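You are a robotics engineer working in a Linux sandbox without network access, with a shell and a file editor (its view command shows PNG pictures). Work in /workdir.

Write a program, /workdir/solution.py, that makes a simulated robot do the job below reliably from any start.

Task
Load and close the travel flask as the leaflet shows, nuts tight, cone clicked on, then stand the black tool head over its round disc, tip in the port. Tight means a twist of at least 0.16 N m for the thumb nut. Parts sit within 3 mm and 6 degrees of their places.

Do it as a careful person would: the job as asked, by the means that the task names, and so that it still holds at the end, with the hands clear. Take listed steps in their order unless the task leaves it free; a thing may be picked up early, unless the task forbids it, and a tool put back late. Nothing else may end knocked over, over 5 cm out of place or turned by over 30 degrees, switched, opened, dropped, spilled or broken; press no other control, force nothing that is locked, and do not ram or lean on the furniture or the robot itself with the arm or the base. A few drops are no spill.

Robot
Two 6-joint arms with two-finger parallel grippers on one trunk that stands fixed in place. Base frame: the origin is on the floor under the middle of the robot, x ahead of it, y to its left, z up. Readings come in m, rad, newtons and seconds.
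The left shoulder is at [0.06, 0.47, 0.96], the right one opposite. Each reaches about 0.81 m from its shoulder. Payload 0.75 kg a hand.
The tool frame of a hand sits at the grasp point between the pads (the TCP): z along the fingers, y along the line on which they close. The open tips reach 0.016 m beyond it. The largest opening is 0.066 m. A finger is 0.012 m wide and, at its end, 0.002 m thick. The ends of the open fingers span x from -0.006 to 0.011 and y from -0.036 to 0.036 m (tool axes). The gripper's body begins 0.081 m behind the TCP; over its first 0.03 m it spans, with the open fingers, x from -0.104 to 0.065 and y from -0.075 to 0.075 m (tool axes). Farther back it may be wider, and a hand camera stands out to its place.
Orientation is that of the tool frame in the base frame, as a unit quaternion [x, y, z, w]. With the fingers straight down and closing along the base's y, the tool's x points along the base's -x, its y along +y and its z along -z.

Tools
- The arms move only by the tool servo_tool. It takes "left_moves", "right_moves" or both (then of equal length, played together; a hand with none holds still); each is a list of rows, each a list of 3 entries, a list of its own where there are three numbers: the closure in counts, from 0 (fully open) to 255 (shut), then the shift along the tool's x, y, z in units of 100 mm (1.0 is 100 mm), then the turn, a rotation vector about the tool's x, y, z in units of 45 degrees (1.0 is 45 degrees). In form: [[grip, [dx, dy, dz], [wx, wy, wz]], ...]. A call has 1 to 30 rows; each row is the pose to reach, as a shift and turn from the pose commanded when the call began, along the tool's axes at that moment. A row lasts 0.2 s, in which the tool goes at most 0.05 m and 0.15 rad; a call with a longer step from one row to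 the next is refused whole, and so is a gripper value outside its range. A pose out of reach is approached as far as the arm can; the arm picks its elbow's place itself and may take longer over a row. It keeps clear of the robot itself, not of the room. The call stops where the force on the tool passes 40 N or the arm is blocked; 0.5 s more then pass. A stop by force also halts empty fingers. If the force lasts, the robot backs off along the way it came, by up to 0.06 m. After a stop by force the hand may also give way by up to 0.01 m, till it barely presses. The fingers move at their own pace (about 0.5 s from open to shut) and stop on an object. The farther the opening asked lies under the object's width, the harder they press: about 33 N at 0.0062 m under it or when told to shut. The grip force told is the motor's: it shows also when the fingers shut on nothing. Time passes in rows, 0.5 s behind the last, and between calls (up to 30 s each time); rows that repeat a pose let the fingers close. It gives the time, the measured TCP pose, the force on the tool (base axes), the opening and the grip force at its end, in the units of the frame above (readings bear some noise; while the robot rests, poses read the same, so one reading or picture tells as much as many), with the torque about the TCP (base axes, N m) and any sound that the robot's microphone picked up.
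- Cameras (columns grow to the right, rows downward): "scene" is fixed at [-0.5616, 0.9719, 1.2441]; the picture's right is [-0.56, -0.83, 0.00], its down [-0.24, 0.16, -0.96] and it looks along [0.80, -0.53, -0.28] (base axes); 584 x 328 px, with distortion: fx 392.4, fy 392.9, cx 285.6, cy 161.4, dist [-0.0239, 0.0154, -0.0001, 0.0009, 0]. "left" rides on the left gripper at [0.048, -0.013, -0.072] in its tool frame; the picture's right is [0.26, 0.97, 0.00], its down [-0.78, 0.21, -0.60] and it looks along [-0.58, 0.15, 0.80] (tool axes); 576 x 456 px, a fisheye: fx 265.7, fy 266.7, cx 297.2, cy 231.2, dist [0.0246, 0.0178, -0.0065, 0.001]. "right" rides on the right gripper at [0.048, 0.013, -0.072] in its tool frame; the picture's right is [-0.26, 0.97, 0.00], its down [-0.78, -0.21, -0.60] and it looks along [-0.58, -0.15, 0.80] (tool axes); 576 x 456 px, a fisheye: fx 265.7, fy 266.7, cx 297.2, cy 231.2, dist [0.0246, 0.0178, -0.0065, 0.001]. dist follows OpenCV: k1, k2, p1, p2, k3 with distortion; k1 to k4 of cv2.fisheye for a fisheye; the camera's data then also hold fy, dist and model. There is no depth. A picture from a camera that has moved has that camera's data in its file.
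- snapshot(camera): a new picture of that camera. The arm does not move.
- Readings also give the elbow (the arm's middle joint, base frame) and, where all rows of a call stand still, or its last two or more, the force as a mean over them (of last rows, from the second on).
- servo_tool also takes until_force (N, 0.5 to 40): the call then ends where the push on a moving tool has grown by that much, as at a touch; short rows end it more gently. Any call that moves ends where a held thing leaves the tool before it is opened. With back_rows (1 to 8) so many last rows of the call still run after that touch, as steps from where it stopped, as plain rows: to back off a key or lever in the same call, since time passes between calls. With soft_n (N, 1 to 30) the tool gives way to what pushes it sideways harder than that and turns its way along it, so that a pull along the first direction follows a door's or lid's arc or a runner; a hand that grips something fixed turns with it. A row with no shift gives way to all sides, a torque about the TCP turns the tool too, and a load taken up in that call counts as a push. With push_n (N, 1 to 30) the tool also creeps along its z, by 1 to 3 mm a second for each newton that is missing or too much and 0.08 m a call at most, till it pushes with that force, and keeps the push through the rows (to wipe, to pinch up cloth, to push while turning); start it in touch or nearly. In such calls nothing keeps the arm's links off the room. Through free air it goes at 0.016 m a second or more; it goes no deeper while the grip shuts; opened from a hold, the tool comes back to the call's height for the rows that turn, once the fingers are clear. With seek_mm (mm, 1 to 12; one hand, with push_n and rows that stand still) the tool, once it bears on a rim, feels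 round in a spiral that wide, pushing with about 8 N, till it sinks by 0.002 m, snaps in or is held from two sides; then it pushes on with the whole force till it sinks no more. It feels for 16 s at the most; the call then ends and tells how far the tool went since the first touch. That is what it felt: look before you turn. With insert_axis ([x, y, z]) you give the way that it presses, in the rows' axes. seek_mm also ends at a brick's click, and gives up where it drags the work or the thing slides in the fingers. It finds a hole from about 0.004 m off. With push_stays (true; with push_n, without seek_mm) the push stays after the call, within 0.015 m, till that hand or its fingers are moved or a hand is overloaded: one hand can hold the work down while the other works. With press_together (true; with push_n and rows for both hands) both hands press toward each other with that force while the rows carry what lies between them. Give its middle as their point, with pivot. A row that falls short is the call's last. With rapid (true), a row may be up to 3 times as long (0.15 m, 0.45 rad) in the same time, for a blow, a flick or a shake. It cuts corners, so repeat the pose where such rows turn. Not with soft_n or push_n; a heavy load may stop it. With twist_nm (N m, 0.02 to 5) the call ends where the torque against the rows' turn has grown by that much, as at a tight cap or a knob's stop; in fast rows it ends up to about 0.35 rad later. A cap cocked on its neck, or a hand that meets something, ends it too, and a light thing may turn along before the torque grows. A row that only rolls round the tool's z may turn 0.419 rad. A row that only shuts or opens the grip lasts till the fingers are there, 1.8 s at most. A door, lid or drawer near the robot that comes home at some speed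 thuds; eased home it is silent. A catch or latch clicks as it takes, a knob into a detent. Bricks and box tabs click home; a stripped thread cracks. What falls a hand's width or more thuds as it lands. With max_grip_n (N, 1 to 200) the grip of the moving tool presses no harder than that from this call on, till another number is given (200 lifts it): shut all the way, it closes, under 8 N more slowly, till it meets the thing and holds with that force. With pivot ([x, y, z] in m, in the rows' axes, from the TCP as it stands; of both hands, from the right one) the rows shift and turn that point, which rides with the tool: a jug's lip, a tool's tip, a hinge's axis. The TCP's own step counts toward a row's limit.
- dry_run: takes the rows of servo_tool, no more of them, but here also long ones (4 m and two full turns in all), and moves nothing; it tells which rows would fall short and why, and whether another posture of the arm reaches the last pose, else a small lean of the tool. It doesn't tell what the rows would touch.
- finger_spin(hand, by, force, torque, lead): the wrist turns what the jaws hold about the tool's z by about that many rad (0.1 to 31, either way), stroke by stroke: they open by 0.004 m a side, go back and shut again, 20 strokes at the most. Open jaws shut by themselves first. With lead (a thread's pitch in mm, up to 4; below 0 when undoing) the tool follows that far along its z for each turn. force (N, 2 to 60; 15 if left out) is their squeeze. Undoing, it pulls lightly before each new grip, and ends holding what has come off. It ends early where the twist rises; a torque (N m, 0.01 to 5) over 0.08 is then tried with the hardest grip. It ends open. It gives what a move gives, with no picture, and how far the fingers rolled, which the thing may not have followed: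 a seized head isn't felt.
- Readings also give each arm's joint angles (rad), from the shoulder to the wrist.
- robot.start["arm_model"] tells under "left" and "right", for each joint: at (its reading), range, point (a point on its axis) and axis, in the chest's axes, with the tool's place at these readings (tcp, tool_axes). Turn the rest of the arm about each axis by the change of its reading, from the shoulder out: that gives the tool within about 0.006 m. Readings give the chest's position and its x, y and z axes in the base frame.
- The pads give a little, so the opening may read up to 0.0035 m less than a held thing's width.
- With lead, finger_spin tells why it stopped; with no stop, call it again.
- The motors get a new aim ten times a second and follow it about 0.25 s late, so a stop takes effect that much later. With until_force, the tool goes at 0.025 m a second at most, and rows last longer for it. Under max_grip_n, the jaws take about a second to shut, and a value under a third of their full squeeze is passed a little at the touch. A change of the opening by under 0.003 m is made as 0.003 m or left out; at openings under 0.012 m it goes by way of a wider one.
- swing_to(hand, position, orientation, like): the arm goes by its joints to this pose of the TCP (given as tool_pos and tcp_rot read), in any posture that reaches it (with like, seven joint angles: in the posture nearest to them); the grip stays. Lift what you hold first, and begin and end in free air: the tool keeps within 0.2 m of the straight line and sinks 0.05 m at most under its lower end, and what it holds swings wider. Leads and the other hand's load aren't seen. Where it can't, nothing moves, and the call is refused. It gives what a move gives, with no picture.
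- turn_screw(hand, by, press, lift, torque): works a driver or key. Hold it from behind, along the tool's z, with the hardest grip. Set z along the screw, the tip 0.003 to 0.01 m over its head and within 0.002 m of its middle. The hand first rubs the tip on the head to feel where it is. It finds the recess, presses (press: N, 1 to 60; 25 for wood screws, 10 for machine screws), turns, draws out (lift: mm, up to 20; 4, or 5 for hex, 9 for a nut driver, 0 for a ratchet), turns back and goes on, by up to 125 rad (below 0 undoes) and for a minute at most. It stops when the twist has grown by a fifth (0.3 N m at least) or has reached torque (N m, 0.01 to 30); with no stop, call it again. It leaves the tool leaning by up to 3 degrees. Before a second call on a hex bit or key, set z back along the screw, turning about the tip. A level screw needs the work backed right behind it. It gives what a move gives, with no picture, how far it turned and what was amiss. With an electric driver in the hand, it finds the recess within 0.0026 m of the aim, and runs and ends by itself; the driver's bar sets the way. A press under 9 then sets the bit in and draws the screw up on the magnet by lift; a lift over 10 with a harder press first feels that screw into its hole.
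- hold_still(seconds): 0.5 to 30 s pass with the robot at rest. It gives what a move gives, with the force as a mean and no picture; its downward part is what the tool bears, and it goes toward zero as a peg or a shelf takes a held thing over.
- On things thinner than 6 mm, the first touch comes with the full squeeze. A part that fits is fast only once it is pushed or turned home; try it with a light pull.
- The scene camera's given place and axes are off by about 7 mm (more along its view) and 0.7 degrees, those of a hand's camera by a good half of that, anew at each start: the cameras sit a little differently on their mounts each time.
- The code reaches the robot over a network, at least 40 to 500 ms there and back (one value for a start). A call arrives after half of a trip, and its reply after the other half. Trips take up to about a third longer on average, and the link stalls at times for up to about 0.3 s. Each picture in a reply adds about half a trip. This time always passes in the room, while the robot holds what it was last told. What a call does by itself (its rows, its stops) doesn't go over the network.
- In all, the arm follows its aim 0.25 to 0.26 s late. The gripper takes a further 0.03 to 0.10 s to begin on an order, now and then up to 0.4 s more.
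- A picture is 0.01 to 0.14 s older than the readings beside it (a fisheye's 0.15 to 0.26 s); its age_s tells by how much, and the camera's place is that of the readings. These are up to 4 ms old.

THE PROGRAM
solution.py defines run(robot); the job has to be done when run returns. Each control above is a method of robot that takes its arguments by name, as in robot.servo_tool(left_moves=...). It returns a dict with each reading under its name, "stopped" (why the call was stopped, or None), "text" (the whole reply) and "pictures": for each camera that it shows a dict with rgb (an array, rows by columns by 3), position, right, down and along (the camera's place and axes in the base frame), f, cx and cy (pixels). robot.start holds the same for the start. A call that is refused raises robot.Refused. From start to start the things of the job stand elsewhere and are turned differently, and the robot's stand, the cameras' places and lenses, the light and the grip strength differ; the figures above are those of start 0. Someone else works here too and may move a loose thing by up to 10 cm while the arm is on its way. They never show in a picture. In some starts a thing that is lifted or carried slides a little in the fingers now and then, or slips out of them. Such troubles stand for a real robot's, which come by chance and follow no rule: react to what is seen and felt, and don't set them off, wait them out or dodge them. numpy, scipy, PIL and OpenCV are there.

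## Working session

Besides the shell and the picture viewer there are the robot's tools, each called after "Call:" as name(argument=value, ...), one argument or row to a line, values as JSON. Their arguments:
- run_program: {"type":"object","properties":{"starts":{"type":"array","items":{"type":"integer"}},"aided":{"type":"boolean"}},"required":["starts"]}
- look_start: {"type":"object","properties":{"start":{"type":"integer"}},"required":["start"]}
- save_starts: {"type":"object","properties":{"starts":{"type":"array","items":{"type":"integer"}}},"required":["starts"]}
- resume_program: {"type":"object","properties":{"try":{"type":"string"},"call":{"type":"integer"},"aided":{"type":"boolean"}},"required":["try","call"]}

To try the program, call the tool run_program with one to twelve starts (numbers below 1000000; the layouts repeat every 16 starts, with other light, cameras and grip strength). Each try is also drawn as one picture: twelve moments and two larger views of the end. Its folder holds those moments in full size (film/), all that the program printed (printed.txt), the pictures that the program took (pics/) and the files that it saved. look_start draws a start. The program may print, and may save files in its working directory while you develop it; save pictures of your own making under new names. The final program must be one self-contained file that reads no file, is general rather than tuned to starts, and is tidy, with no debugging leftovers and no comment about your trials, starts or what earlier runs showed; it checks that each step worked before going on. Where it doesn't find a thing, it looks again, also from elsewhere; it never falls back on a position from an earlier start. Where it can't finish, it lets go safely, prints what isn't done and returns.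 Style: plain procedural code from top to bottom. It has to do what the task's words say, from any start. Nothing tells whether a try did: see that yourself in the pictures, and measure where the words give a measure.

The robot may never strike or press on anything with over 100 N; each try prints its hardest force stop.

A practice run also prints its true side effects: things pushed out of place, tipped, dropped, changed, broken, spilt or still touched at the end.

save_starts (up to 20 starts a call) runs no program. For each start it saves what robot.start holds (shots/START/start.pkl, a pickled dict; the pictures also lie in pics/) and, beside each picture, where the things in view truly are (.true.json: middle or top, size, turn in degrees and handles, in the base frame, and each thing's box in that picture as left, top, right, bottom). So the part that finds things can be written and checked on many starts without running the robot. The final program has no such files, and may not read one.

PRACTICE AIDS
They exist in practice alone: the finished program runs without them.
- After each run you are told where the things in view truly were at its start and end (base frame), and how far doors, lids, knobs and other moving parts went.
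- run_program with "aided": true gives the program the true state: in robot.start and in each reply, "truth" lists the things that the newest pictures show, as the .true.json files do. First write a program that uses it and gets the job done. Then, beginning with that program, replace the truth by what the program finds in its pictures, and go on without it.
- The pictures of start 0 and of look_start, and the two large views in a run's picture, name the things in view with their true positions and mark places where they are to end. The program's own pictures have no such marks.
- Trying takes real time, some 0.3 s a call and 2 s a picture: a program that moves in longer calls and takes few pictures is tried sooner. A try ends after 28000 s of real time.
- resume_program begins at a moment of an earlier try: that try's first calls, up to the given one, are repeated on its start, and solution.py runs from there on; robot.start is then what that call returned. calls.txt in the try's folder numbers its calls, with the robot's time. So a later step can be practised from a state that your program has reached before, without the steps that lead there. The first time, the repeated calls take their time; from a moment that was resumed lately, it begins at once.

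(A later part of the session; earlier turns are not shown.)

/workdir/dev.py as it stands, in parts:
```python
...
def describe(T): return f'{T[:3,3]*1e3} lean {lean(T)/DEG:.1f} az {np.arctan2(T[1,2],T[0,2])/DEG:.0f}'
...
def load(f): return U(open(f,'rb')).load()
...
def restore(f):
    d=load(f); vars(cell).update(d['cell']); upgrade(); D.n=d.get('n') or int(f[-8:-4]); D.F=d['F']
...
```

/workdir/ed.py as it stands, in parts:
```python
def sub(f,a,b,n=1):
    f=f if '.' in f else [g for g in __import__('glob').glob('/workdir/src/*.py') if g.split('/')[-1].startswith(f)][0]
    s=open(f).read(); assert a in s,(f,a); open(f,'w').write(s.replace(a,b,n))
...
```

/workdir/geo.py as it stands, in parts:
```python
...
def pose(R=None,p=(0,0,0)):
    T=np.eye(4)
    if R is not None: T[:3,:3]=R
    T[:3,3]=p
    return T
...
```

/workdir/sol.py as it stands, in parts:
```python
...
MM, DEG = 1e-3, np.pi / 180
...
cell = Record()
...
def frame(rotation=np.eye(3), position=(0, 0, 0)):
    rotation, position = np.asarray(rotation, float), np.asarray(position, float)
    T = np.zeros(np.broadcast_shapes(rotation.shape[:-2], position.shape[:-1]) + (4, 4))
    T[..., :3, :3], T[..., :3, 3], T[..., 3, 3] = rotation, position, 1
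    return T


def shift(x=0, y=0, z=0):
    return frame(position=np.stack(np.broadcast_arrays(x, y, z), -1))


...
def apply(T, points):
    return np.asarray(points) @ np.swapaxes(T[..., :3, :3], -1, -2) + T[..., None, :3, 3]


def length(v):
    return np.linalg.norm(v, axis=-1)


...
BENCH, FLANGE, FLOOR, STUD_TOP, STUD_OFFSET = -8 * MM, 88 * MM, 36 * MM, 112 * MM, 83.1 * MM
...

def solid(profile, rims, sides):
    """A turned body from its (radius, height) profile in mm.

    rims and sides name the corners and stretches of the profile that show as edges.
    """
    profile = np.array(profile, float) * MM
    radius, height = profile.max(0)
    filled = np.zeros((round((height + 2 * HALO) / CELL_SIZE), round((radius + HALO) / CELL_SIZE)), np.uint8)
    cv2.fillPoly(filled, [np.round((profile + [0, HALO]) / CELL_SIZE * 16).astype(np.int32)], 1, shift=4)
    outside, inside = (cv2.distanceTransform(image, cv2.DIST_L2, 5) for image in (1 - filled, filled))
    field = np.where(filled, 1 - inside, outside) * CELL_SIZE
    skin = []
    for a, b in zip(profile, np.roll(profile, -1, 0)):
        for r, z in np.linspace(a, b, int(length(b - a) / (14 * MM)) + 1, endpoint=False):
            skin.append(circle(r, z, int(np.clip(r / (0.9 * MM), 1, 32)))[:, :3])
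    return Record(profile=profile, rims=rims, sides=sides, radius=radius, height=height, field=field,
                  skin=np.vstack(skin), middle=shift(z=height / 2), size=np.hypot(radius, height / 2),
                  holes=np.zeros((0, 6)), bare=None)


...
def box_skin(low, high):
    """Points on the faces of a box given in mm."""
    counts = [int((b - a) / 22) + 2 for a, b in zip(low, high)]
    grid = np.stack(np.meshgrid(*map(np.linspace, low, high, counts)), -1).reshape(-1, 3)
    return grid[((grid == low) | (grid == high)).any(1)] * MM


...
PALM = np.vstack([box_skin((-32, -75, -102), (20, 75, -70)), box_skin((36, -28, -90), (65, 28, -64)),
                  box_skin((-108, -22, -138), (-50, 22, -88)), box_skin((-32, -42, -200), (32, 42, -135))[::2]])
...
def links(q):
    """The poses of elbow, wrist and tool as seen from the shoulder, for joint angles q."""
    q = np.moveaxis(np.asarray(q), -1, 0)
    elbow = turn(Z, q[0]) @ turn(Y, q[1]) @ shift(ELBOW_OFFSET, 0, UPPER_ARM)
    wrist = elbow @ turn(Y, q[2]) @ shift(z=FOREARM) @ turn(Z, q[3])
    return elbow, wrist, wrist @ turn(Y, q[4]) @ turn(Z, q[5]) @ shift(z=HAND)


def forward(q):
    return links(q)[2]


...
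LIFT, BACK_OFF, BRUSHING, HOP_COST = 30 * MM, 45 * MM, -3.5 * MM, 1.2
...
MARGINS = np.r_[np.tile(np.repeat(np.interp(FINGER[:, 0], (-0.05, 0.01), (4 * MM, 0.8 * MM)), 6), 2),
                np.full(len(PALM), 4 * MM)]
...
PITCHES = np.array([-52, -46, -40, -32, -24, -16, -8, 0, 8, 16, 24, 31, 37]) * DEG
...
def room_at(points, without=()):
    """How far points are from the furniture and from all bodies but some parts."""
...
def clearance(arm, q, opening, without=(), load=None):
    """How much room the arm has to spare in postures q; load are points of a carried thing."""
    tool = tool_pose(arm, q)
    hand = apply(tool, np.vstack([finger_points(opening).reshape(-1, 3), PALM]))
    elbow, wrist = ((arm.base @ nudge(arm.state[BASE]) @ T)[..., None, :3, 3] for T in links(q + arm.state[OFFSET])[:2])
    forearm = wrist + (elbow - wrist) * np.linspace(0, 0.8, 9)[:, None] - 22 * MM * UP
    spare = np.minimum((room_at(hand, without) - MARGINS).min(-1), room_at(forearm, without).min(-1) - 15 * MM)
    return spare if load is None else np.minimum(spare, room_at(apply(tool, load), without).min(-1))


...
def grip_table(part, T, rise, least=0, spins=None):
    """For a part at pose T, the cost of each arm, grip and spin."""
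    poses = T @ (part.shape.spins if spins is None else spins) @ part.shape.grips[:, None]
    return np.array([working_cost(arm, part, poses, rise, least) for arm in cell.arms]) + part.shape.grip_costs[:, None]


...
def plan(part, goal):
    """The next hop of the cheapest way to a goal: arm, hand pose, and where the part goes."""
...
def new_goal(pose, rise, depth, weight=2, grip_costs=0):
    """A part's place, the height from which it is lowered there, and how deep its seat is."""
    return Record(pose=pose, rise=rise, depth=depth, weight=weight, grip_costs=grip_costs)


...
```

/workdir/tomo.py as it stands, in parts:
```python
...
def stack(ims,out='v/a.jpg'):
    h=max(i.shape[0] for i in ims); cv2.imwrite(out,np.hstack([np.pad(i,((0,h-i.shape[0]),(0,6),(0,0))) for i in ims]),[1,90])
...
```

```bash
cd /workdir && cat src/d_vision.py src/e_parts.py
```

```text
# ---------------------------------------------------------------- pictures

def new_view(arm, picture):
    rgb = np.asarray(picture["rgb"])
    return Record(arm=arm, q=arm.q, opening=arm.opening, rgb=rgb, camera=camera_pose(arm),
                  image=cv2.GaussianBlur(np.sqrt(rgb.astype(np.float32) / 255), (0, 0), 0.7),
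                  focal=np.array([picture["f"], picture["fy"]]), centre=np.array([picture["cx"], picture["cy"]]),
                  lens=np.r_[picture["dist"][::-1], 1], free=np.ones(rgb.shape[:2], np.uint8))


def project(view, points):
    """The pixels at which points appear in a fisheye picture."""
    local = (points - view.camera[:3, 3]) @ view.camera[:3, :3]
    off = length(local[..., :2]) + 1e-12
    angle = np.minimum(np.arctan2(off, local[..., 2]), 1.6)
    return local[..., :2] * (angle * np.polyval(view.lens, angle ** 2) / off)[..., None] * view.focal + view.centre


def sample(image, pixels):
    """An image's values at a table of pixels; 0 outside it."""
    table = np.atleast_2d(pixels[..., 0]), np.atleast_2d(pixels[..., 1])
    values = cv2.remap(image, *(t.astype(np.float32) for t in table), cv2.INTER_LINEAR)
    return values.reshape(pixels.shape[:-1] + image.shape[2:])


def mask_fingers(view):
    """Mark the pixels that show the room: within the lens' circle and not behind a finger."""
    free = np.zeros_like(view.free)
    cv2.circle(free, (round(view.centre[0]), round(view.centre[1])), round(1.12 * view.focal[0]), 1, -1)
    free[:3] = free[round(view.centre[1] + 0.55 * view.focal[1]):] = free[:, :3] = free[:, -3:] = 0
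    tool = view.camera @ inverse(view.arm.mount @ nudge(view.arm.state[MOUNT]))
    for finger in project(view, apply(tool, finger_points(view.opening, FINGER_SEEN))):
        for a, b in zip(finger, finger[1:]):
            cv2.fillConvexPoly(free, cv2.convexHull(np.round(np.r_[a, b]).astype(np.int32)), 0)
    view.free = cv2.erode(free, np.ones((5, 5), np.uint8))


def bodies(without=()):
    """Shape and pose of the flask and of all parts whose places are known."""
    return [(shape, cell.flask @ T) for shape, T in FIXTURES] + [
        (part.shape, pose_of(part)) for part in cell.parts
        if part.pose is not None and not any(part is other for other in without)]


def pose_of(part):
    return tool_pose(part.arm) @ part.in_hand if part.arm else part.pose


def visible(view, points, screens):
    seen = sample(view.free, project(view, points)) > 0
    for shape, T in screens:
        seen[seen] = ~screened(shape, T, view.camera[:3, 3], points[seen])
    return seen


def edge_strengths(view, curve, pivot, cover, dark_side):
    """Scan the picture across a curve.

    Returns the strength of the edges at half-pixel steps, and how far each point of the curve
    moves along its scan when the pivot is nudged.
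    """
    points = curve[:, :3]
    pixels = project(view, points)
    along = unit(project(view, points + 1e-4 * curve[:, 3:]) - pixels)
    across = along[:, ::-1] * [1, -1]
    pull = np.stack([((project(view, points + 1e-4 * axis) - pixels) * across).sum(1) for axis in np.eye(3)], 1) / 1e-4
    slope = np.c_[pull @ pivot[:3, :3], np.cross(points - pivot[:3, 3], pull) @ pivot[:3, :3]]
    scan = pixels[:, None] + across[:, None] * (np.arange(-2 * cover, 2 * cover + 1) / 2)[:, None]
    shade = sum(sample(view.image, scan + k * along[:, None]) for k in (-1, 0, 1)) / 3
    change = np.gradient(shade, 0.5, axis=1)
    strength = np.maximum(change.sum(2), 0) / np.sqrt(3) if dark_side else length(change)
    return strength * sample(view.free, scan), slope


def search_step(strength, slope, start, covariance, rng):
    """The nudge that lays the most points on edges, by ever narrower random sampling."""
    cover = strength.shape[1] // 2
    merit = (strength / (strength + 0.025)).astype(np.float32)
    rows, stiffness = np.arange(len(merit)), np.linalg.inv(covariance)
    mean, scatter = np.zeros(6), covariance
    for _ in range(7):
        blur = np.clip(0.45 * np.sqrt(((slope @ scatter) * slope).sum(1).mean()), 1.5, 9)
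        steps = mean + rng.standard_normal((1000, 6)) @ np.linalg.cholesky(scatter).T
        columns = np.clip(steps @ (2 * slope.T) + cover + 0.5, 0, 2 * cover).astype(int)
        score = cv2.GaussianBlur(merit, (0, 1), blur)[rows, columns].mean(1)
        score -= 0.002 * (((start + steps) @ stiffness) * (start + steps)).sum(1)
        best = steps[np.argsort(-score)[:35]]
        mean, scatter = best.mean(0), 1.4 * np.cov(best.T) + 1e-6 * covariance
    return mean


def nearest_edges(strength, window):
    """For each scan the offset, in pixels, and the strength of the best edge near its middle."""
    offsets = (np.arange(strength.shape[1]) - strength.shape[1] // 2) / 2
    before, middle, after = strength[:, :-2], strength[:, 1:-1], strength[:, 2:]
    peaks = middle * (middle >= before) * (middle > after)
    best = np.arange(len(peaks)), np.argmax(peaks * np.exp(-0.5 * (offsets[1:-1] / window) ** 2), 1)
    a, b, c = before[best], middle[best], after[best]
    return offsets[1:-1][best[1]] + 0.5 * np.clip(0.5 * (a - c) / (a - 2 * b + c - 1e-9), -1, 1), peaks[best]


def fit(edges, views, guess, covariance, dark_side=False, seed=0):
    """Move a body from a guessed pose till its edges lie on edges in the pictures.

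    edges(T, view) gives the curve that the body shows at pose T. The result tells the pose, how
    firmly the pictures fix it, how many points were in view and what share of them found an edge.
    With a seed the search begins at a random pose round the guess.
    """
    rng, stiffness = np.random.default_rng(seed), np.linalg.inv(covariance)
    T = guess @ nudge(rng.multivariate_normal(np.zeros(6), covariance) * 0.8 * (seed > 0))
    result = Record(pose=guess, firmness=np.zeros((6, 6)), count=0, support=0.0)
    for search, window in ((1, 0), (0.12, 0), (0, 2), (0, 1.3), (0, 1), (0, 1)):
        curves = [(view, edges(T, view)) for view in views]
        scans = [edge_strengths(view, curve, T, 50 if search else 4, dark_side) for view, curve in curves if len(curve)]
        if sum(len(slope) for _, slope in scans) < 12:
            return result
        strength, slope = (np.vstack(column) for column in zip(*scans))
        if search:
            few = slice(None, None, len(slope) // 260 + 1)
            T = T @ nudge(search_step(strength[few], slope[few], gap(guess, T) * search ** 0.5, covariance * search, rng))
            continue
        offset, peak = nearest_edges(strength, window)
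        sharp, step = np.clip(peak / 0.008 - 0.7, 0, 1), np.zeros(6)
        for _ in range(4):
            trust = sharp / (1 + ((offset - slope @ step) / window) ** 2) ** 2
            firmness = slope.T @ (slope * trust[:, None])
            step = np.linalg.solve(firmness + stiffness, slope.T @ (trust * offset) - stiffness @ gap(guess, T))
        T = T @ nudge(step)
    return Record(pose=T, firmness=firmness, count=len(slope), support=trust.mean())


def learn(arm, predict, measured, firmness):
    """Kalman update of an arm's state from a fitted camera pose; predict maps states to that pose."""
    for _ in range(3):
        now = predict(arm.state)
        slope = gap(now, predict(arm.state + 1e-5 * np.eye(30))).T / 1e-5
        covariance = slope @ arm.doubt @ slope.T
        gain = arm.doubt @ slope.T @ np.linalg.inv(covariance)
        arm.state = arm.state + gain @ gap(now, measured)
    left = np.linalg.inv(np.linalg.inv(covariance) + firmness)
    arm.doubt = arm.doubt - gain @ (covariance - left) @ gain.T


def calibrate_mount(arm, views):
    """Find how the camera sits on the hand from the outlines of the fingers."""
    for view in views:
        view.camera = arm.mount
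    found = fit(lambda T, view: apply_to_curve(T @ inverse(arm.mount), finger_edges(view.opening)),
                views, arm.mount, np.diag(DOUBT[MOUNT] ** 2), dark_side=True)
    if found.support < 0.5:
        return False
    learn(arm, lambda state: arm.mount @ nudge(state[..., MOUNT]), arm.mount @ inverse(found.pose) @ arm.mount,
          found.firmness * 4)
    return True


(X0, Y0), (X1, Y1) = BOARD
BOARD_EDGES = np.vstack([line((X0, Y0, 0), (X0, Y1, 0), 110), line((X1, Y0, 0), (X1, Y1, 0), 110),
                         line((X0, Y0, 0), (X1, Y0, 0), 40), line((X0, Y1, 0), (X1, Y1, 0), 40)])
FLASK_RIMS = np.vstack([circle(96.8 * MM, 88.3 * MM, 130), circle(68.4 * MM, 88.9 * MM, 60)])


def landmarks():
    """The edges by which the hands find their places; the flask's only while it is sure to stand still."""
    return np.vstack([BOARD_EDGES, apply_to_curve(cell.flask, FLASK_RIMS)]) if cell.flask_still else BOARD_EDGES


def localise(view):
    """Find the camera's pose from the edges of board and flask, and let the arm learn from it."""
    arm = view.arm
    if arm.looked_from is not None:
        kept = np.ones(30)
        kept[LOCAL] = np.exp(-length((view.q - arm.looked_from) * [4, 4, 4, 2, 2, 1]) - 0.05)
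        arm.state = arm.state * kept
        arm.doubt = arm.doubt * np.outer(kept, kept) + np.diag((1 - kept ** 2) * DOUBT ** 2)
    arm.looked_from = view.q
    view.camera = guess = camera_pose(arm, view.q)
    mask_fingers(view)
    slope = gap(guess, camera_pose(arm, view.q, arm.state + 1e-5 * np.eye(30))).T / 1e-5
    screens, marks = bodies(), landmarks()

    def edges(T, view):
        moved = apply_to_curve(T @ inverse(guess), marks)
        seen = Record(**{**vars(view), "camera": guess @ inverse(T) @ guess})
        return moved[visible(seen, marks[:, :3], screens)]

    covariance = slope @ arm.doubt @ slope.T
    found = fit(edges, [view], guess, covariance)
    unsure = covariance[:3, :3].trace() > (5 * MM) ** 2
    for seed in range(1, 16 if unsure else 5 if found.support < 0.55 else 1):
        found = max(found, fit(edges, [view], guess, covariance, seed=seed), key=lambda each: each.support)
    view.support = found.support
    view.localised = found.support > 0.4 and found.count > 30
    if view.localised:
        learn(arm, lambda state: camera_pose(arm, view.q, state), guess @ inverse(found.pose) @ guess, found.firmness)
        view.camera = camera_pose(arm, view.q)
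    return view.localised


def level_grid(low, high, z, step):
    x, y = np.meshgrid(np.arange(low[0], high[0], step), np.arange(low[1], high[1], step), indexing="ij")
    return np.stack([x, y, np.full_like(x, z)], -1)


def ring_response(image, radii, step):
    """For each cell of a top view, how much of circles with these radii round it runs along edges."""
    dx, dy = (cv2.Sobel(image, cv2.CV_32F, *order) / 8 for order in ((0, 1), (1, 0)))
    power = (dx ** 2 + dy ** 2).sum(2)
    scale = np.sqrt(power) / (np.sqrt(power) + 0.03) / (power + 1e-9)
    half = int(max(radii) / step) + 4
    x, y = np.mgrid[-half:half + 1, -half:half + 1] * step
    band = sum(np.exp(-0.5 * ((np.hypot(x, y) - r) / (0.6 * step + 0.015 * r)) ** 2) for r in radii)
    band, angle = band / band.sum(), 2 * np.arctan2(y, x)
    return (cv2.filter2D((dx ** 2 - dy ** 2).sum(2) * scale, -1, band * np.cos(angle))
            + cv2.filter2D(2 * (dx * dy).sum(2) * scale, -1, band * np.sin(angle)))


def spot_flask(view):
    """Where a picture shows the flask's two rims, as a point in the frame of the view's camera pose."""
    step = 2 * MM
    grid = level_grid((0.15, -0.4), (0.8, 0.6), BOARD_HEIGHT + FLANGE, step)
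    response = ring_response(sample(view.image, project(view, grid)), (68 * MM, 97 * MM), step)
    return grid[np.unravel_index(response.argmax(), response.shape)] - FLANGE * UP, response.max()


BOARD_HEIGHT = 0.808
# ---------------------------------------------------------------- finding the parts

HUES = {"teal": (186, 22, 0.3), "purple": (266, 22, 0.25), "orange": (23, 16, 0.4), "brass": (42, 14, 0.25)}


def ramp(value, low, high):
    return np.clip((value - low) / (high - low), 0, 1)


def balance_colours(view):
    """Keep hue, saturation and brightness of a picture, judged against the grey-blue of the board."""
    points = level_grid(BOARD[0] + 8 * MM, BOARD[1] - 8 * MM, 0, 15 * MM).reshape(-1, 3)
    points = points[visible(view, points, bodies())]
    if len(points) > 25:
        view.arm.board_colour = np.median(sample(view.rgb, project(view, points)), 0)
    balanced = cv2.GaussianBlur(view.rgb, (3, 3), 0) * [0.84, 0.91, 1.0] / view.arm.board_colour
    view.hsv = cv2.cvtColor(balanced.astype(np.float32), cv2.COLOR_RGB2HSV)
    view.glare = view.rgb.min(2) > 245


def likeness(view, colour):
    """How much each pixel looks like a part's colour."""
    hue, saturation, value = cv2.split(view.hsv)
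    white = np.maximum(ramp(value, 1.03, 1.2), view.glare) * ramp(saturation, 0.32, 0.22)
    if colour == "white":
        return white
    if colour == "black":
        return ramp(value, 0.72, 0.58) * ramp(saturation, 0.33, 0.22)
    middle, width, least = HUES[colour]
    tinted = ramp(abs(hue - middle), 1.3 * width, 0.7 * width) * ramp(saturation, 0.6 * least, least)
    return np.maximum(tinted, 0.7 * white) if colour == "brass" else tinted


def silhouette(view, shape, T):
    mask = np.zeros_like(view.free)
    rims = [project(view, apply(T, circle(r, z, 32)[:, :3])) for r, z in shape.profile]
    for a, b, (_, rise) in zip(rims, rims[1:], np.diff(shape.profile, axis=0)):
        if rise > 0:
            cv2.fillConvexPoly(mask, cv2.convexHull(np.round(np.r_[a, b] * 16).astype(np.int32)), 1, shift=4)
    return mask


def prospect(view, part):
    """A view readied for one part: where its colour shows, and which pixels other things take up."""
    others = bodies([part])
    free = view.free.copy()
    for shape, T in others[len(FIXTURES):] + others[:1]:
        if part.pose is None or not screened(shape, T, pose_of(part)[:3, 3] * 2 - view.camera[:3, 3],
                                             view.camera[None, :3, 3]).any():
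            free &= 1 - silhouette(view, shape, T)
    return Record(**vars(view), like=likeness(view, part.colour), open=free, others=others)


def colour_match(view, shape, T):
    """The share of the part's colour within its silhouette, less that just outside, and the pixels seen."""
    inside = silhouette(view, shape, T)
    reach = 2 * int(4 * MM * view.focal[0] / length((T @ shape.middle)[:3, 3] - view.camera[:3, 3])) + 3
    around = (cv2.dilate(inside, np.ones((reach, reach), np.uint8)) - inside) & view.open
    if shape.bare:
        bare = np.zeros_like(inside)
        cv2.fillPoly(bare, [np.round(project(view, apply(T, circle(*shape.bare, 24)[:, :3]))).astype(np.int32)], 1)
        inside, around = inside & (1 - bare), around | bare & view.open
    inside &= view.free
    return cv2.mean(view.like, inside)[0] - cv2.mean(view.like, around)[0], inside.sum()


def fit_part(part, views, guess, shifts, turns, seed=0):
    """Fit a part to pictures from a guess that is good to so many mm and degrees, and rate the fit."""
    shape, back = part.shape, inverse(part.shape.middle)

    def edges(T, view):
        curve = outline(shape, T @ back, view.camera[:3, 3])
        return curve[visible(view, curve[:, :3], view.others)]

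    found = fit(edges, views, guess @ shape.middle, spread(shifts, turns), seed=seed)
    found.pose = found.pose @ back
    matches, areas = np.array([colour_match(view, shape, found.pose) for view in views]).T
    found.colour = matches @ areas / (areas.sum() + 1)
    found.score = found.support + found.colour
    return found


def hover_gap(part, T):
    """How far a part at pose T floats over whatever is under it."""
    skin = apply(T, part.shape.skin)
    return min([(skin[:, 2] - ground(skin)).min()] + [distance(*body, skin).min() for body in bodies([part])])


def postures(part):
    """The ways in which a part may lie, each a turn of its upright pose, with their odds."""
    for tilt, headings, odds in part.shape.postures:
        for heading in np.arange(headings) * 2 * np.pi / headings:
            yield turn(Z, heading) @ turn(Y, tilt * DEG) @ turn(Z, -heading), odds


def resting(shape, posture, point):
    """The pose of a body that rests in a posture with its middle over a point."""
    T = shift(point[0], point[1]) @ posture @ inverse(shape.middle)
    skin = apply(T, shape.skin)
    return shift(z=(ground(skin) - skin[:, 2]).max()) @ T


def guesses(part, views, low, high):
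    """Poses, best first, at which a part's footprint covers a patch of its colour."""
    step, shape = 2 * MM, part.shape
    grid = level_grid(low, high, min(0.7 * shape.height, 16 * MM), step)
    pixels = [project(view, grid) for view in views]
    weights = [sample(view.open, at) / length(grid - view.camera[:3, 3]) ** 4 for view, at in zip(views, pixels)]
    colour = sum(sample(view.like, at) * w for view, at, w in zip(views, pixels, weights)) / (sum(weights) + 1)
    half = int(1.5 * shape.size / step) + 2
    column = level_grid([-half * step] * 2, [(half + 0.5) * step] * 2, 0, step)
    found = []
    for posture, odds in postures(part):
        T = posture @ inverse(shape.middle)
        inside = np.any([distance(shape, T, column + z * UP) <= 0 for z in (-12 * MM, -4 * MM, 0, 4 * MM)], 0)
        around = cv2.dilate(inside.astype(np.uint8), np.ones((11, 11), np.uint8)) > cv2.dilate(
            inside.astype(np.uint8), np.ones((3, 3), np.uint8))
        response = cv2.filter2D(colour, -1, inside / inside.sum() - 0.8 * around / around.sum(),
                                borderType=cv2.BORDER_CONSTANT)
        for _ in range(3):
            at = np.unravel_index(response.argmax(), response.shape)
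            if response[at] > 0.12:
                found.append((response[at] * odds, resting(shape, posture, grid[at]), odds))
            response[length(grid - grid[at]) < 1.3 * shape.radius] = 0
    return [guess[1:] for guess in sorted(found, key=lambda guess: -guess[0])]


def best_views(views, shape, T, count):
    """The views that show most of a body, and nearest."""
    skin = apply(T, shape.skin[::3])
    worth = np.array([visible(view, skin, view.others).mean() ** 2 / length(skin.mean(0) - view.camera[:3, 3])
                      for view in views])
    return [views[i] for i in np.argsort(-worth)[:count] if worth[i] >= 0.4 * worth.max()]


def detect(part, views, low=BENCH_TOP[0], high=BENCH_TOP[1]):
    """Search pictures for a loose part within a rectangle; the best fit, or None."""
    views, best = [prospect(view, part) for view in views], None
    for guess, odds in guesses(part, views, low, high)[:part.shape.tries]:
        found = fit_part(part, best_views(views, part.shape, guess, 3), guess, 5, (part.shape.wobble,) * 2 + (0.1,))
        found.score -= 0.1 * ramp(abs(hover_gap(part, found.pose)), 2 * MM, 12 * MM) * 3 + 0.15 * (1 - odds)
        if best is None or found.score > best.score:
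            best = found
    if best and part.shape is LID:
        best.pose = turn_lid(views, best.pose)
    return best
```

```bash
cd /workdir && cat dev.py exp.py f3.py build.py ed.py L S solution.py; cat show.py | head -60
```

```text
"""dev wrapper: logging, overlays, checkpoints"""
import sys,os,pickle,time,importlib,traceback,copy
sys.path.insert(0,'/workdir')
import numpy as np, cv2
cv2.setNumThreads(1)
import sol
from sol import *
np.set_printoptions(precision=1,suppress=True,linewidth=200)
NAMES={'teal mini puck':'teal puck','purple mini puck':'purple puck','orange mini puck':'orange puck','small ring lid':'lid','small round disc':'disc','port cone':'cone','thumb nut':'nut','tool head':'tool head'}
D=Record(n=0,truth={},views=[],t0=time.time(),F=None,clock=0,last=None)
def log(*a):
    with open('log.txt','a') as f: print(f'[{D.n} {D.clock:.0f}s]',*a,file=f)
class Wrap:
    def __init__(s,r): s.r=r; s.start=r.start; s.Refused=r.Refused; s.note(r.start)
    def note(s,r):
        if r.get('truth'):
            for k in {t['name'] for t in r['truth']}: D.truth[k]=[t for t in r['truth'] if t['name']==k]
            if 'travel flask' in D.truth and D.F is None: D.F=np.r_[D.truth['travel flask'][0]['centre'][:2],.808]
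        D.clock=r.get('clock',D.clock)
    def __getattr__(s,k):
        f=getattr(s.r,k)
        def g(**a):
            D.n+=1; r=f(**a); s.note(r); D.last=r if k!='snapshot' else D.last
            extra=[l for l in r['text'].split('\n') if not l.startswith(('clock','left_','right_','chest','head pan','left joints allow','right joints allow'))]
            if k!='snapshot' and (r['stopped'] or extra): log('  !',k,r['stopped'],'|',' '.join(extra)[:400])
            return r
        return g
def truth_of(part,T=None):
    c=((pose_of(part) if T is None else T)@part.shape.middle)[:3,3]; o=[t for k,ts in D.truth.items() if k in NAMES and part.name.endswith(NAMES[k]) for t in ts]
    if not o or D.F is None: return ''
    t=min(o,key=lambda t:length(t['centre']-D.F-c)); return f"true-est {(t['centre']-D.F-c)*1e3} tilt {t['tilt']}"
def describe(T): return f'{T[:3,3]*1e3} lean {lean(T)/DEG:.1f} az {np.arctan2(T[1,2],T[0,2])/DEG:.0f}'
def draw(view,curves,s=1.0,cols=((0,255,0),(0,0,255),(255,0,255),(0,255,255))):
    im=cv2.resize(np.ascontiguousarray(view.rgb[...,::-1]),None,fx=s,fy=s,interpolation=cv2.INTER_CUBIC)
    cs,_=cv2.findContours(view.free,cv2.RETR_LIST,cv2.CHAIN_APPROX_NONE); cv2.drawContours(im,[(c*s).astype(int) for c in cs],-1,(255,0,0),1)
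    for k,c in enumerate(curves):
        for u in project(view,c[:,:3]):
            if abs(u).max()<2000: cv2.circle(im,(int(((u[0]+.5)*s-.5)*16),int(((u[1]+.5)*s-.5)*16)),11,cols[min(k,len(cols)-1)],-1,cv2.LINE_AA,4)
    return im
def overlay(view,s=1.0):
    B=bodies(); LM=landmarks(); cs=[LM[visible(view,LM[:,:3],B)]]; c=[np.zeros((0,6))]
    for sh,T in B[3:]:
        o=outline(sh,T,view.camera[:3,3]); c.append(o[visible(view,o[:,:3],[b for b in B if b[1] is not T])])
    return draw(view,cs+[np.vstack(c)],s)
def slim(v): return Record(**{k:x for k,x in vars(v).items() if k not in('image','hsv','glare','like','open','others','free','arm')},hand=v.arm.name)
def state():
    return copy.deepcopy({k:v for k,v in vars(cell).items() if k!='robot'} ,{id(s):s for s in SHAPES.values()})
SHAPES=dict(PUCK=PUCK,NUT=NUT,CONE=CONE,DISC=DISC,LID=LID,TOOL=TOOL)
class P(pickle.Pickler):
    def persistent_id(s,o):
        for k,x in SHAPES.items():
            if o is x: return k
class U(pickle.Unpickler):
    def persistent_load(s,k): return SHAPES[k]
def dump(o,f): P(open(f,'wb')).dump(o)
def load(f): return U(open(f,'rb')).load()
def checkpoint(tag=''):
    os.makedirs('ck',exist_ok=True); dump(dict(cell=state(),n=D.n,F=D.F),f'ck/{D.n}.pkl'); log('== checkpoint',D.n,tag)
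def upgrade():
    for k,x in dict(flask=np.eye(4),flask_still=True,sounds=[]).items(): vars(cell).setdefault(k,x)
    for p in cell.parts:
        for k,x in dict(seated=False).items(): vars(p).setdefault(k,x)
def restore(f):
    d=load(f); vars(cell).update(d['cell']); upgrade(); D.n=d.get('n') or int(f[-8:-4]); D.F=d['F']
def revive(f):
    """load a saved look: restores the cell as it was and gives the view"""
    d=load(f); vars(cell).update(d['cell']); upgrade(); v=d['view']; v.arm=[a for a in cell.arms if a.name==v.hand][0]; v.truth=d['truth']; v.F=d['F']
    v.image=cv2.GaussianBlur(np.sqrt(v.rgb.astype(np.float32)/255),(0,0),0.7); v.free=np.ones(v.rgb.shape[:2],np.uint8); mask_fingers(v); balance_colours(v); return v
def hook():
    if hasattr(sol,'_hooked'): return
    sol._hooked=True; bc=sol.balance_colours
    def balance(view):
        bc(view); view.n=D.n
        if cell.__dict__.get('robot') is not None:
            os.makedirs('lk',exist_ok=True); dump(dict(cell=state(),view=slim(view),truth=D.truth,F=D.F),f'lk/{D.n:04d}.pkl')
            if view.localised and view.support<.55: log('  look: weak localisation',round(view.support,2))
    sol.balance_colours=balance
    mv=sol.move
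    def move(arm,vias,*a,**k):
        q0=arm.q.copy(); known=arm.aim_known; r=mv(arm,vias,*a,**k)
        with open('moves.pkl','ab') as f: pickle.dump(dict(n=D.n,arm=arm.name,path=np.vstack([q0,vias]),q=arm.q,aim=arm.aim,known=known and arm.aim_known,part=arm.part and arm.part.name,pace=(a+(k.get('pace'),))[0],force=arm.force),f)
        return r
    sol.move=move
def run(robot):
    import exp; importlib.reload(exp); hook(); D.n=0; D.truth={}; D.F=None; w=Wrap(robot); cell.robot=w; t=time.process_time()
    try: exp.run(w)
    except Exception: log(traceback.format_exc()); print(traceback.format_exc()[-200:])
    print('calls',D.n,'clock',D.clock,'cpu',round(time.process_time()-t))
def _note(what,part=None,x=None):
    t=''
    if isinstance(x,Record): t=f'{describe(x.pose)} sup {x.support:.2f} col {x.colour:.2f} n {x.count}'+(f' chg {gap(pose_of(part),x.pose)*[1e3,1e3,1e3,57,57,57]}' if part.pose is not None else '')
    elif isinstance(x,np.ndarray): t=str(x*[1e3,1e3,1e3,57,57,57][:len(x)])
    elif x is not None: t=str(x)
    if what in('refit','in hand'): t+=' | '+truth_of(part,x.pose)
    if what=='twisted':
        a=[a for a in cell.arms if not a.parked][0]; t=t[:18]+f' tz {D.last.get(a.name+"_ft_torque")} F {a.force} w {a.opening} at {tool_pose(a)[:3,3]*1e3}'
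        if D.truth.get('thumb nut'):
            cell.robot.r.snapshot and cell.robot.snapshot(camera=a.name); n=min(D.truth['thumb nut'],key=lambda t:length(t['centre']-D.F-part.pose[:3,3])); f=D.truth['travel flask'][0]; t+=f" nut {(n['centre']-D.F)*1e3} {n['yaw']} flask {(f['centre']-D.F)[:2]*1e3} {f['yaw']}"
    log(what,part.name if part else '',t)
sol.note=_note
from dev import *
def run(robot):
    import json
    k=0
    if robot.start['clock']>1:
        f=open('/workdir/RESUME').read().split(); restore(f'/workdir/runs/{f[0]}/ck/{f[1]}.pkl'); cell.robot=robot; k=cell.done
    else: set_up(robot)
    for i,(name,step,*a) in list(enumerate(steps()))[k:]:
        step(*a); cell.done=i+1; checkpoint(name)
        if i==1:
            for p in cell.parts: log('  ',p.name,describe(p.pose),truth_of(p))
    for a in cell.arms: park(a)
    log('ALL DONE'); print('ALL DONE')
from dev import *
import re,collections
o=pickle.load(open('runs/025_start0/probe.pkl','rb'))
print(collections.Counter(re.search(r'joint (\d)',t).group(1) for *_,t in o if 'joint' in t))
for n,q,T,t in [x for x in o if 'joint' in x[3]][:6]: print(n,np.round(q,2).tolist(),t[30:120])
K=[(n,q,T,'body' in t) for n,q,T,t in o if 'body' in t or 'every row' in t]
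y=np.array([k[3] for k in K]); T=np.array([k[2] for k in K]); q=np.array([k[1] for k in K])
sh=np.array([[.06,.47*(1 if k[0]=='left' else -1),.96] for k in K]); el,wr,_=links(q); el=el[:,:3,3]+sh; wr=wr[:,:3,3]+sh
fore=wr[:,None]+(el-wr)[:,None]*np.linspace(0,.8,9)[:,None]
def boxd(p,x1,z0,z1): return length(np.maximum(np.stack([p[...,0]-x1,np.maximum(z0-p[...,2],p[...,2]-z1)],-1),0))+np.minimum(np.maximum(p[...,0]-x1,np.maximum(z0-p[...,2],p[...,2]-z1)),0)
P=apply(T,PALM); res=[]
for x1 in np.arange(.10,.22,.005):
  for z1 in np.arange(.86,.94,.005):
    for z0 in (.5,.8,.84,.86):
        d=boxd(P,x1,z0,z1).min(1); 
        hi=d[y].max(); res.append(((d[~y]<hi).sum(),x1,z0,z1,hi))
res.sort()
for r in res[:6]: print(np.round(r,3).tolist())
_,x1,z0,z1,hi=res[0]; d=boxd(P,x1,z0,z1); dm=d.min(1)
for i in np.argsort(dm):
    if hi-.02<dm[i]<hi+.006: print(int(y[i]),round(dm[i]*1e3),PALM[d[i].argmin()]*1e3,P[i,d[i].argmin()]*1e3)
import glob
open('/workdir/sol.py','w').write('\n\n'.join(open(f).read().rstrip('\n')+'\n' for f in sorted(glob.glob('/workdir/src/*.py'))))
def sub(f,a,b,n=1):
    f=f if '.' in f else [g for g in __import__('glob').glob('/workdir/src/*.py') if g.split('/')[-1].startswith(f)][0]
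    s=open(f).read(); assert a in s,(f,a); open(f,'w').write(s.replace(a,b,n))
def cut(f,a,b,new):
    """replace from marker a up to (not including) marker b (None = end)"""
    f=f if '.' in f else [g for g in __import__('glob').glob('/workdir/src/*.py') if g.split('/')[-1].startswith(f)][0]
    s=open(f).read(); i=s.index(a); j=s.index(b,i+1) if b else len(s); open(f,'w').write(s[:i]+new+s[j:])
#!/bin/bash
# tail of the newest run's log
d=$(ls -d runs/*${2}* | tail -1); grep -v '^    ' $d/log.txt | tail -${1:-30} | sed -e 's/  */ /g' -e 's/\[ /[/g' -e 's/^\[\([0-9]*\) [0-9]*s\]/\1/' | cut -c1-${3:-200}
#!/bin/bash
# summary of runs: S run-prefix...
for r in "$@"; do for d in runs/$r*; do echo "## $d"; grep -E 'checkpoint|plan|search|SLID|sought|!|Error|Trouble|weak|DONE|stroke|LOST' $d/log.txt | grep -v 'torque grew' | sed -e 's/  */ /g' -e 's/\[ /[/g' -e 's/^\[\([0-9]*\) [0-9]*s\]/\1/' -e 's/== checkpoint [0-9]*/==/' -e 's/ last / /' | cut -c1-${W:-130}; done; done
import sys; sys.path.insert(0,'/workdir')
from dev import run
"""python3 show.py run_dir [numbers..] : overlay montage of saved looks"""
from dev import *
import glob
from mont import mont
d=sys.argv[1]; fs=sorted(glob.glob(f'runs/{d}/lk/*.pkl')); a=[x for x in sys.argv[2:] if x.isdigit()]; o=dict(x.split('=') for x in sys.argv[2:] if '=' in x)
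if a: fs=[f for f in fs if int(f[-8:-4]) in map(int,a)]
s=float(o.get('s',.75)); ims=[]
for f in fs:
    v=revive(f); im=overlay(v,s) if o.get('raw','0')=='0' else cv2.resize(np.ascontiguousarray(v.rgb[...,::-1]),None,fx=s,fy=s,interpolation=cv2.INTER_CUBIC)
    if 'c' in o: x0,y0,x1,y1=[int(float(k)*s) for k in o['c'].split(',')]; im=im[y0:y1,x0:x1].copy()
    cv2.putText(im,f[-8:-4],(4,16),0,.5,(0,255,255),1); ims.append(im)
n=int(o.get('n',4)); ims+=[ims[0]*0]*(-len(ims)%n)
cv2.imwrite('v/a.jpg',np.vstack([np.hstack(ims[k:k+n]) for k in range(0,len(ims),n)]),[1,90])
```

```bash
cd /workdir && export OMP_NUM_THREADS=1 && cat > f4.py <<'EOF'
from dev import *
import re,collections
o=pickle.load(open('runs/025_start0/probe.pkl','rb'))
print(collections.Counter(re.sub(r'[\d.]+','#',t)[:160] for *_,t in o).most_common(6))
K=[(n,q,T,'body' in t) for n,q,T,t in o if 'body' in t or 'every row' in t]
y=np.array([k[3] for k in K]); T=np.array([k[2] for k in K]); q=np.array([k[1] for k in K])
sh=np.array([[.06,.47*(1 if k[0]=='left' else -1),.96] for k in K]); el,wr,_=links(q); el=el[:,:3,3]+sh; wr=wr[:,:3,3]+sh
print('range wr',wr.min(0),wr.max(0)); print('tcp',T[:,:3,3].min(0)*1e3,T[:,:3,3].max(0)*1e3)
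def boxd(p,x1,z0,z1):
    a=np.stack([p[...,0]-x1,np.maximum(z0-p[...,2],p[...,2]-z1)],-1); return length(np.maximum(a,0))+np.minimum(a.max(-1),0)
from sol import box_skin
sets=dict(all=PALM,noD405=np.vstack([box_skin((-32, -75, -102), (20, 75, -70)), box_skin((36, -28, -90), (65, 28, -64)),box_skin((-32, -42, -200), (32, 42, -135))]),
 rail=np.vstack([box_skin((-32, -75, -102), (20, 75, -70)),box_skin((-32, -42, -200), (32, 42, -135))]))
for name,S in sets.items():
  P=apply(T,S); res=[]
  for x1 in np.arange(.10,.22,.005):
    for z1 in np.arange(.80,.96,.005):
      for z0 in (.5,.78,.8,.82,.84):
        if z0>=z1: continue
        d=boxd(P,x1,z0,z1).min(1); hi=d[y].max(); res.append(((d[~y]<hi).sum(),x1,z0,z1,hi))
  res.sort(); print(name)
  for r in res[:4]: print('  ',np.round(r,3).tolist())
EOF
python3 f4.py; grep -n "out of reach" runs/024_start0/log.txt | head -3 | cut -c1-500
```

```text
[('every row is in reach', 214), ("left hand would fall short: row # (row #: the arm would meet the robot's body; short by # m and # rad; no clear posture reaches the last pose from here; it does", 27), ("right hand would fall short: row # (row #: the arm would meet the robot's body; short by # m and # rad; no clear posture reaches the last pose from here; it doe", 24), ('left hand would fall short: row # (row #: joint # at its end (# is at the shoulder); short by # m and # rad; another posture of the arm reaches the last pose)', 19), ('right hand would fall short: row # (row #: joint # at its end (# is at the shoulder); short by # m and # rad; another posture of the arm reaches the last pose)', 18), ('left hand would fall short: row # (row #: joint # at its end (# is at the shoulder); short by # m and # rad; no clear posture reaches the last pose from here; i', 17)]
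range wr [ 0.1 -0.5  0.8] [0.3 0.3 1. ]
tcp [ 260.2 -299.9  805.2] [359.7 199.4 878.8]
all
   [15.0, 0.17, 0.82, 0.84, 0.001]
   [15.0, 0.175, 0.82, 0.845, -0.004]
   [15.0, 0.19, 0.8, 0.86, -0.019]
   [15.0, 0.195, 0.8, 0.865, -0.024]
noD405
   [92.0, 0.1, 0.5, 0.89, 0.071]
   [92.0, 0.1, 0.78, 0.89, 0.071]
   [92.0, 0.1, 0.8, 0.89, 0.071]
   [92.0, 0.1, 0.82, 0.89, 0.071]
rail
   [88.0, 0.1, 0.5, 0.89, 0.071]
   [88.0, 0.1, 0.78, 0.89, 0.071]
   [88.0, 0.1, 0.8, 0.89, 0.071]
   [88.0, 0.1, 0.82, 0.89, 0.071]
118:[341 746s]   ! servo_tool None | right hand out of reach, approached as far as the arm can: row 11 (row 11: the arm would meet the robot's body; short by 0.005 m and 0.035 rad)
```

View /workdir/start0/pics/000_scene.png

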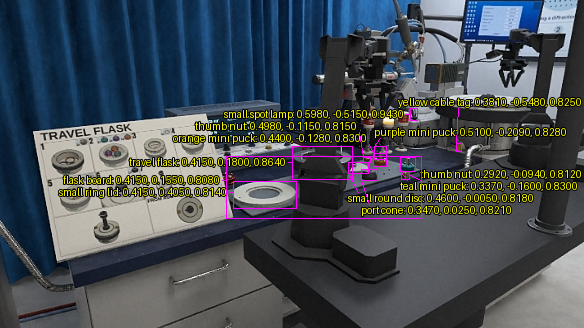

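```bash
cd /workdir && export OMP_NUM_THREADS=1 && python3 - <<'EOF'
from ed import *
sub('b','''def solid(''','''# The front edge and the top of the plate that carries the arms, in the robot's base frame.
PLATE_FRONT, PLATE_TOP = 0.176, 0.846


def solid(''')
sub('b''_shapes','''
]) * MM


# The front''','''
]) * MM
# The front''')
sub('f','''    spare = np.minimum((room_at(hand, without) - MARGINS).min(-1), room_at(forearm, without).min(-1) - 15 * MM)
''','''    palm = apply(forward(q), PALM) + arm.shoulder
    spare = np.min([(room_at(hand, without) - MARGINS).min(-1), room_at(forearm, without).min(-1) - 15 * MM,
                    np.maximum(palm[..., X] - PLATE_FRONT, palm[..., Z] - PLATE_TOP).min(-1) - 3 * MM], 0)
''')
EOF
python3 build.py; cat > t11.py <<'EOF'
from dev import *
for f in ('runs/024_start0/ck/338.pkl','runs/024_start3/ck/336.pkl'):
    restore(f); nut=cell.parts[-1]; print(f,describe(nut.pose), cell.arms[0].base[:3,3])
    stud = cell.flask @ shift(0, -STUD_OFFSET, STUD_TOP - 6 * MM); g=new_goal(stud, 26 * MM, 6 * MM, 4, (PITCHES != 0) * 3)
    for least in (0,BRUSHING):
        t=grip_table(nut,nut.pose,LIFT,least); print(np.round(t.min(-1),1))
    t0=time.time(); hop=plan(nut,g); print(time.time()-t0, hop and (hop.arm.name,hop.last,hop.cost,describe(hop.place),describe(nut.pose@hop.grip)))
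EOF
python3 t11.py; cat t7.py
```

```text
runs/024_start0/ck/338.pkl [-116.6 -273.3    2.4] lean 82.4 az 180 [-0.3  0.3  0.2]
[[inf inf inf inf inf inf inf inf inf inf inf inf inf]
 [inf inf inf inf inf inf inf inf inf inf inf inf inf]]
[[inf inf inf inf inf inf inf inf inf inf inf inf inf]
 [inf inf inf inf inf inf inf inf inf 4.3 inf 3.9 2.9]]
11.889426231384277 ('right', False, np.float64(5.199218207201557), '[-94.6 -95.1   0. ] lean 0.0 az 180', '[-134.3 -270.7   14.3] lean 133.0 az -13')
runs/024_start3/ck/336.pkl [-114.4 -238.1   -3.7] lean 40.9 az 171 [-0.4  0.3  0.2]
[[0.5 0.2 0.2 0.3 0.3 0.4 inf inf 1.3 0.8 0.4 0.3 0.2]
 [0.3 0.2 0.2 0.2 0.2 0.4 inf inf 1.3 0.8 0.4 0.3 0.2]]
[[0.5 0.2 0.2 0.3 0.3 0.4 inf inf 1.3 0.8 0.4 0.3 0.2]
 [0.3 0.2 0.2 0.2 0.2 0.4 inf inf 1.3 0.8 0.4 0.3 0.2]]
13.88165807723999 ('right', False, np.float64(1.9092923435815639), '[ -49.6 -185.1    0. ] lean 0.0 az 171', '[-121.1 -238.4   16.7] lean 168.9 az 15')
from t6 import *
import sys
def setup(s):
    tr=json.load(open(f'shots/{s}/pics/000_left.true.json'))['things']; F=np.r_[[t for t in tr if t['name']=='travel flask'][0]['centre'][:2],.808]
    cell.flask=np.eye(4); cell.arms=[new_arm('left',1),new_arm('right',-1)]; mkparts()
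    for a in cell.arms: a.base=frame(position=a.shoulder-F)
    P=truthposes(tr,F)
    for p in cell.parts:
        k=[i for i,x in enumerate(P) if x[0]==p.name]
        if not k: print('missing',p.name); continue
        n,T,tl=P.pop(k[0]); p.rise=.03
        if tl>5 and n!='tool head':
            c=(T@p.shape.middle)[:3,3]; e=np.array([c[0]-.11,-.11-c[0],-.38-c[1]]); az=[0,np.pi,-np.pi/2][e.argmax()]
            T=shift(*c)@turn(Z,az)@turn(Y,tl*DEG)@inverse(p.shape.middle)
        p.pose=T
    return F
def goals():
    ring=lambda a:Record(pose=shift(RING_OFFSET*np.cos(a*DEG),RING_OFFSET*np.sin(a*DEG),FLOOR),rise=.06,weight=2,grip_costs=0)
    g=lambda *p,**k:Record(pose=shift(*p),**{**dict(rise=.03,weight=2,grip_costs=0),**k})
    P={p.name:p for p in cell.parts}; nuts=cell.parts[-2:]
    return [(P['teal puck'],ring(240)),(P['purple puck'],ring(120)),(P['orange puck'],ring(0)),(P['lid'],g(0,0,FLANGE)),(nuts[0],g(0,-STUD_OFFSET,.102,weight=4)),(nuts[1],g(0,STUD_OFFSET,.102,weight=4)),(P['disc'],g(0,0,.0955)),(P['cone'],g(0,0,.1045)),(P['tool head'],g(0,0,.0865,rise=.055,weight=.5))]
if __name__=='__main__':
  for s in (0,1,2,4,5,7,8,10,14):
    F=setup(s); print('layout',s,F[:2]); t=time.time()
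    for p,g in goals():
        if p.pose is None: continue
        o=p.name[:4]
        for k in range(4):
            h=plan(p,g)
            if h is None: o+=' NOPLAN'; break
            T=p.pose@h.grip; pitch=np.arctan2(h.grip[2,0],-h.grip[2,2])/DEG
            o+=f' {h.arm.name[0]}{pitch:.0f}({h.cost:.1f})'+('' if h.last else '>%.0f,%.0f'%tuple((h.place@p.shape.middle)[:2,3]*1e3)); p.pose=h.place
            if h.last: break
        p.pose=g.pose; print(o,end=' |')
    print(round(time.time()-t))
```

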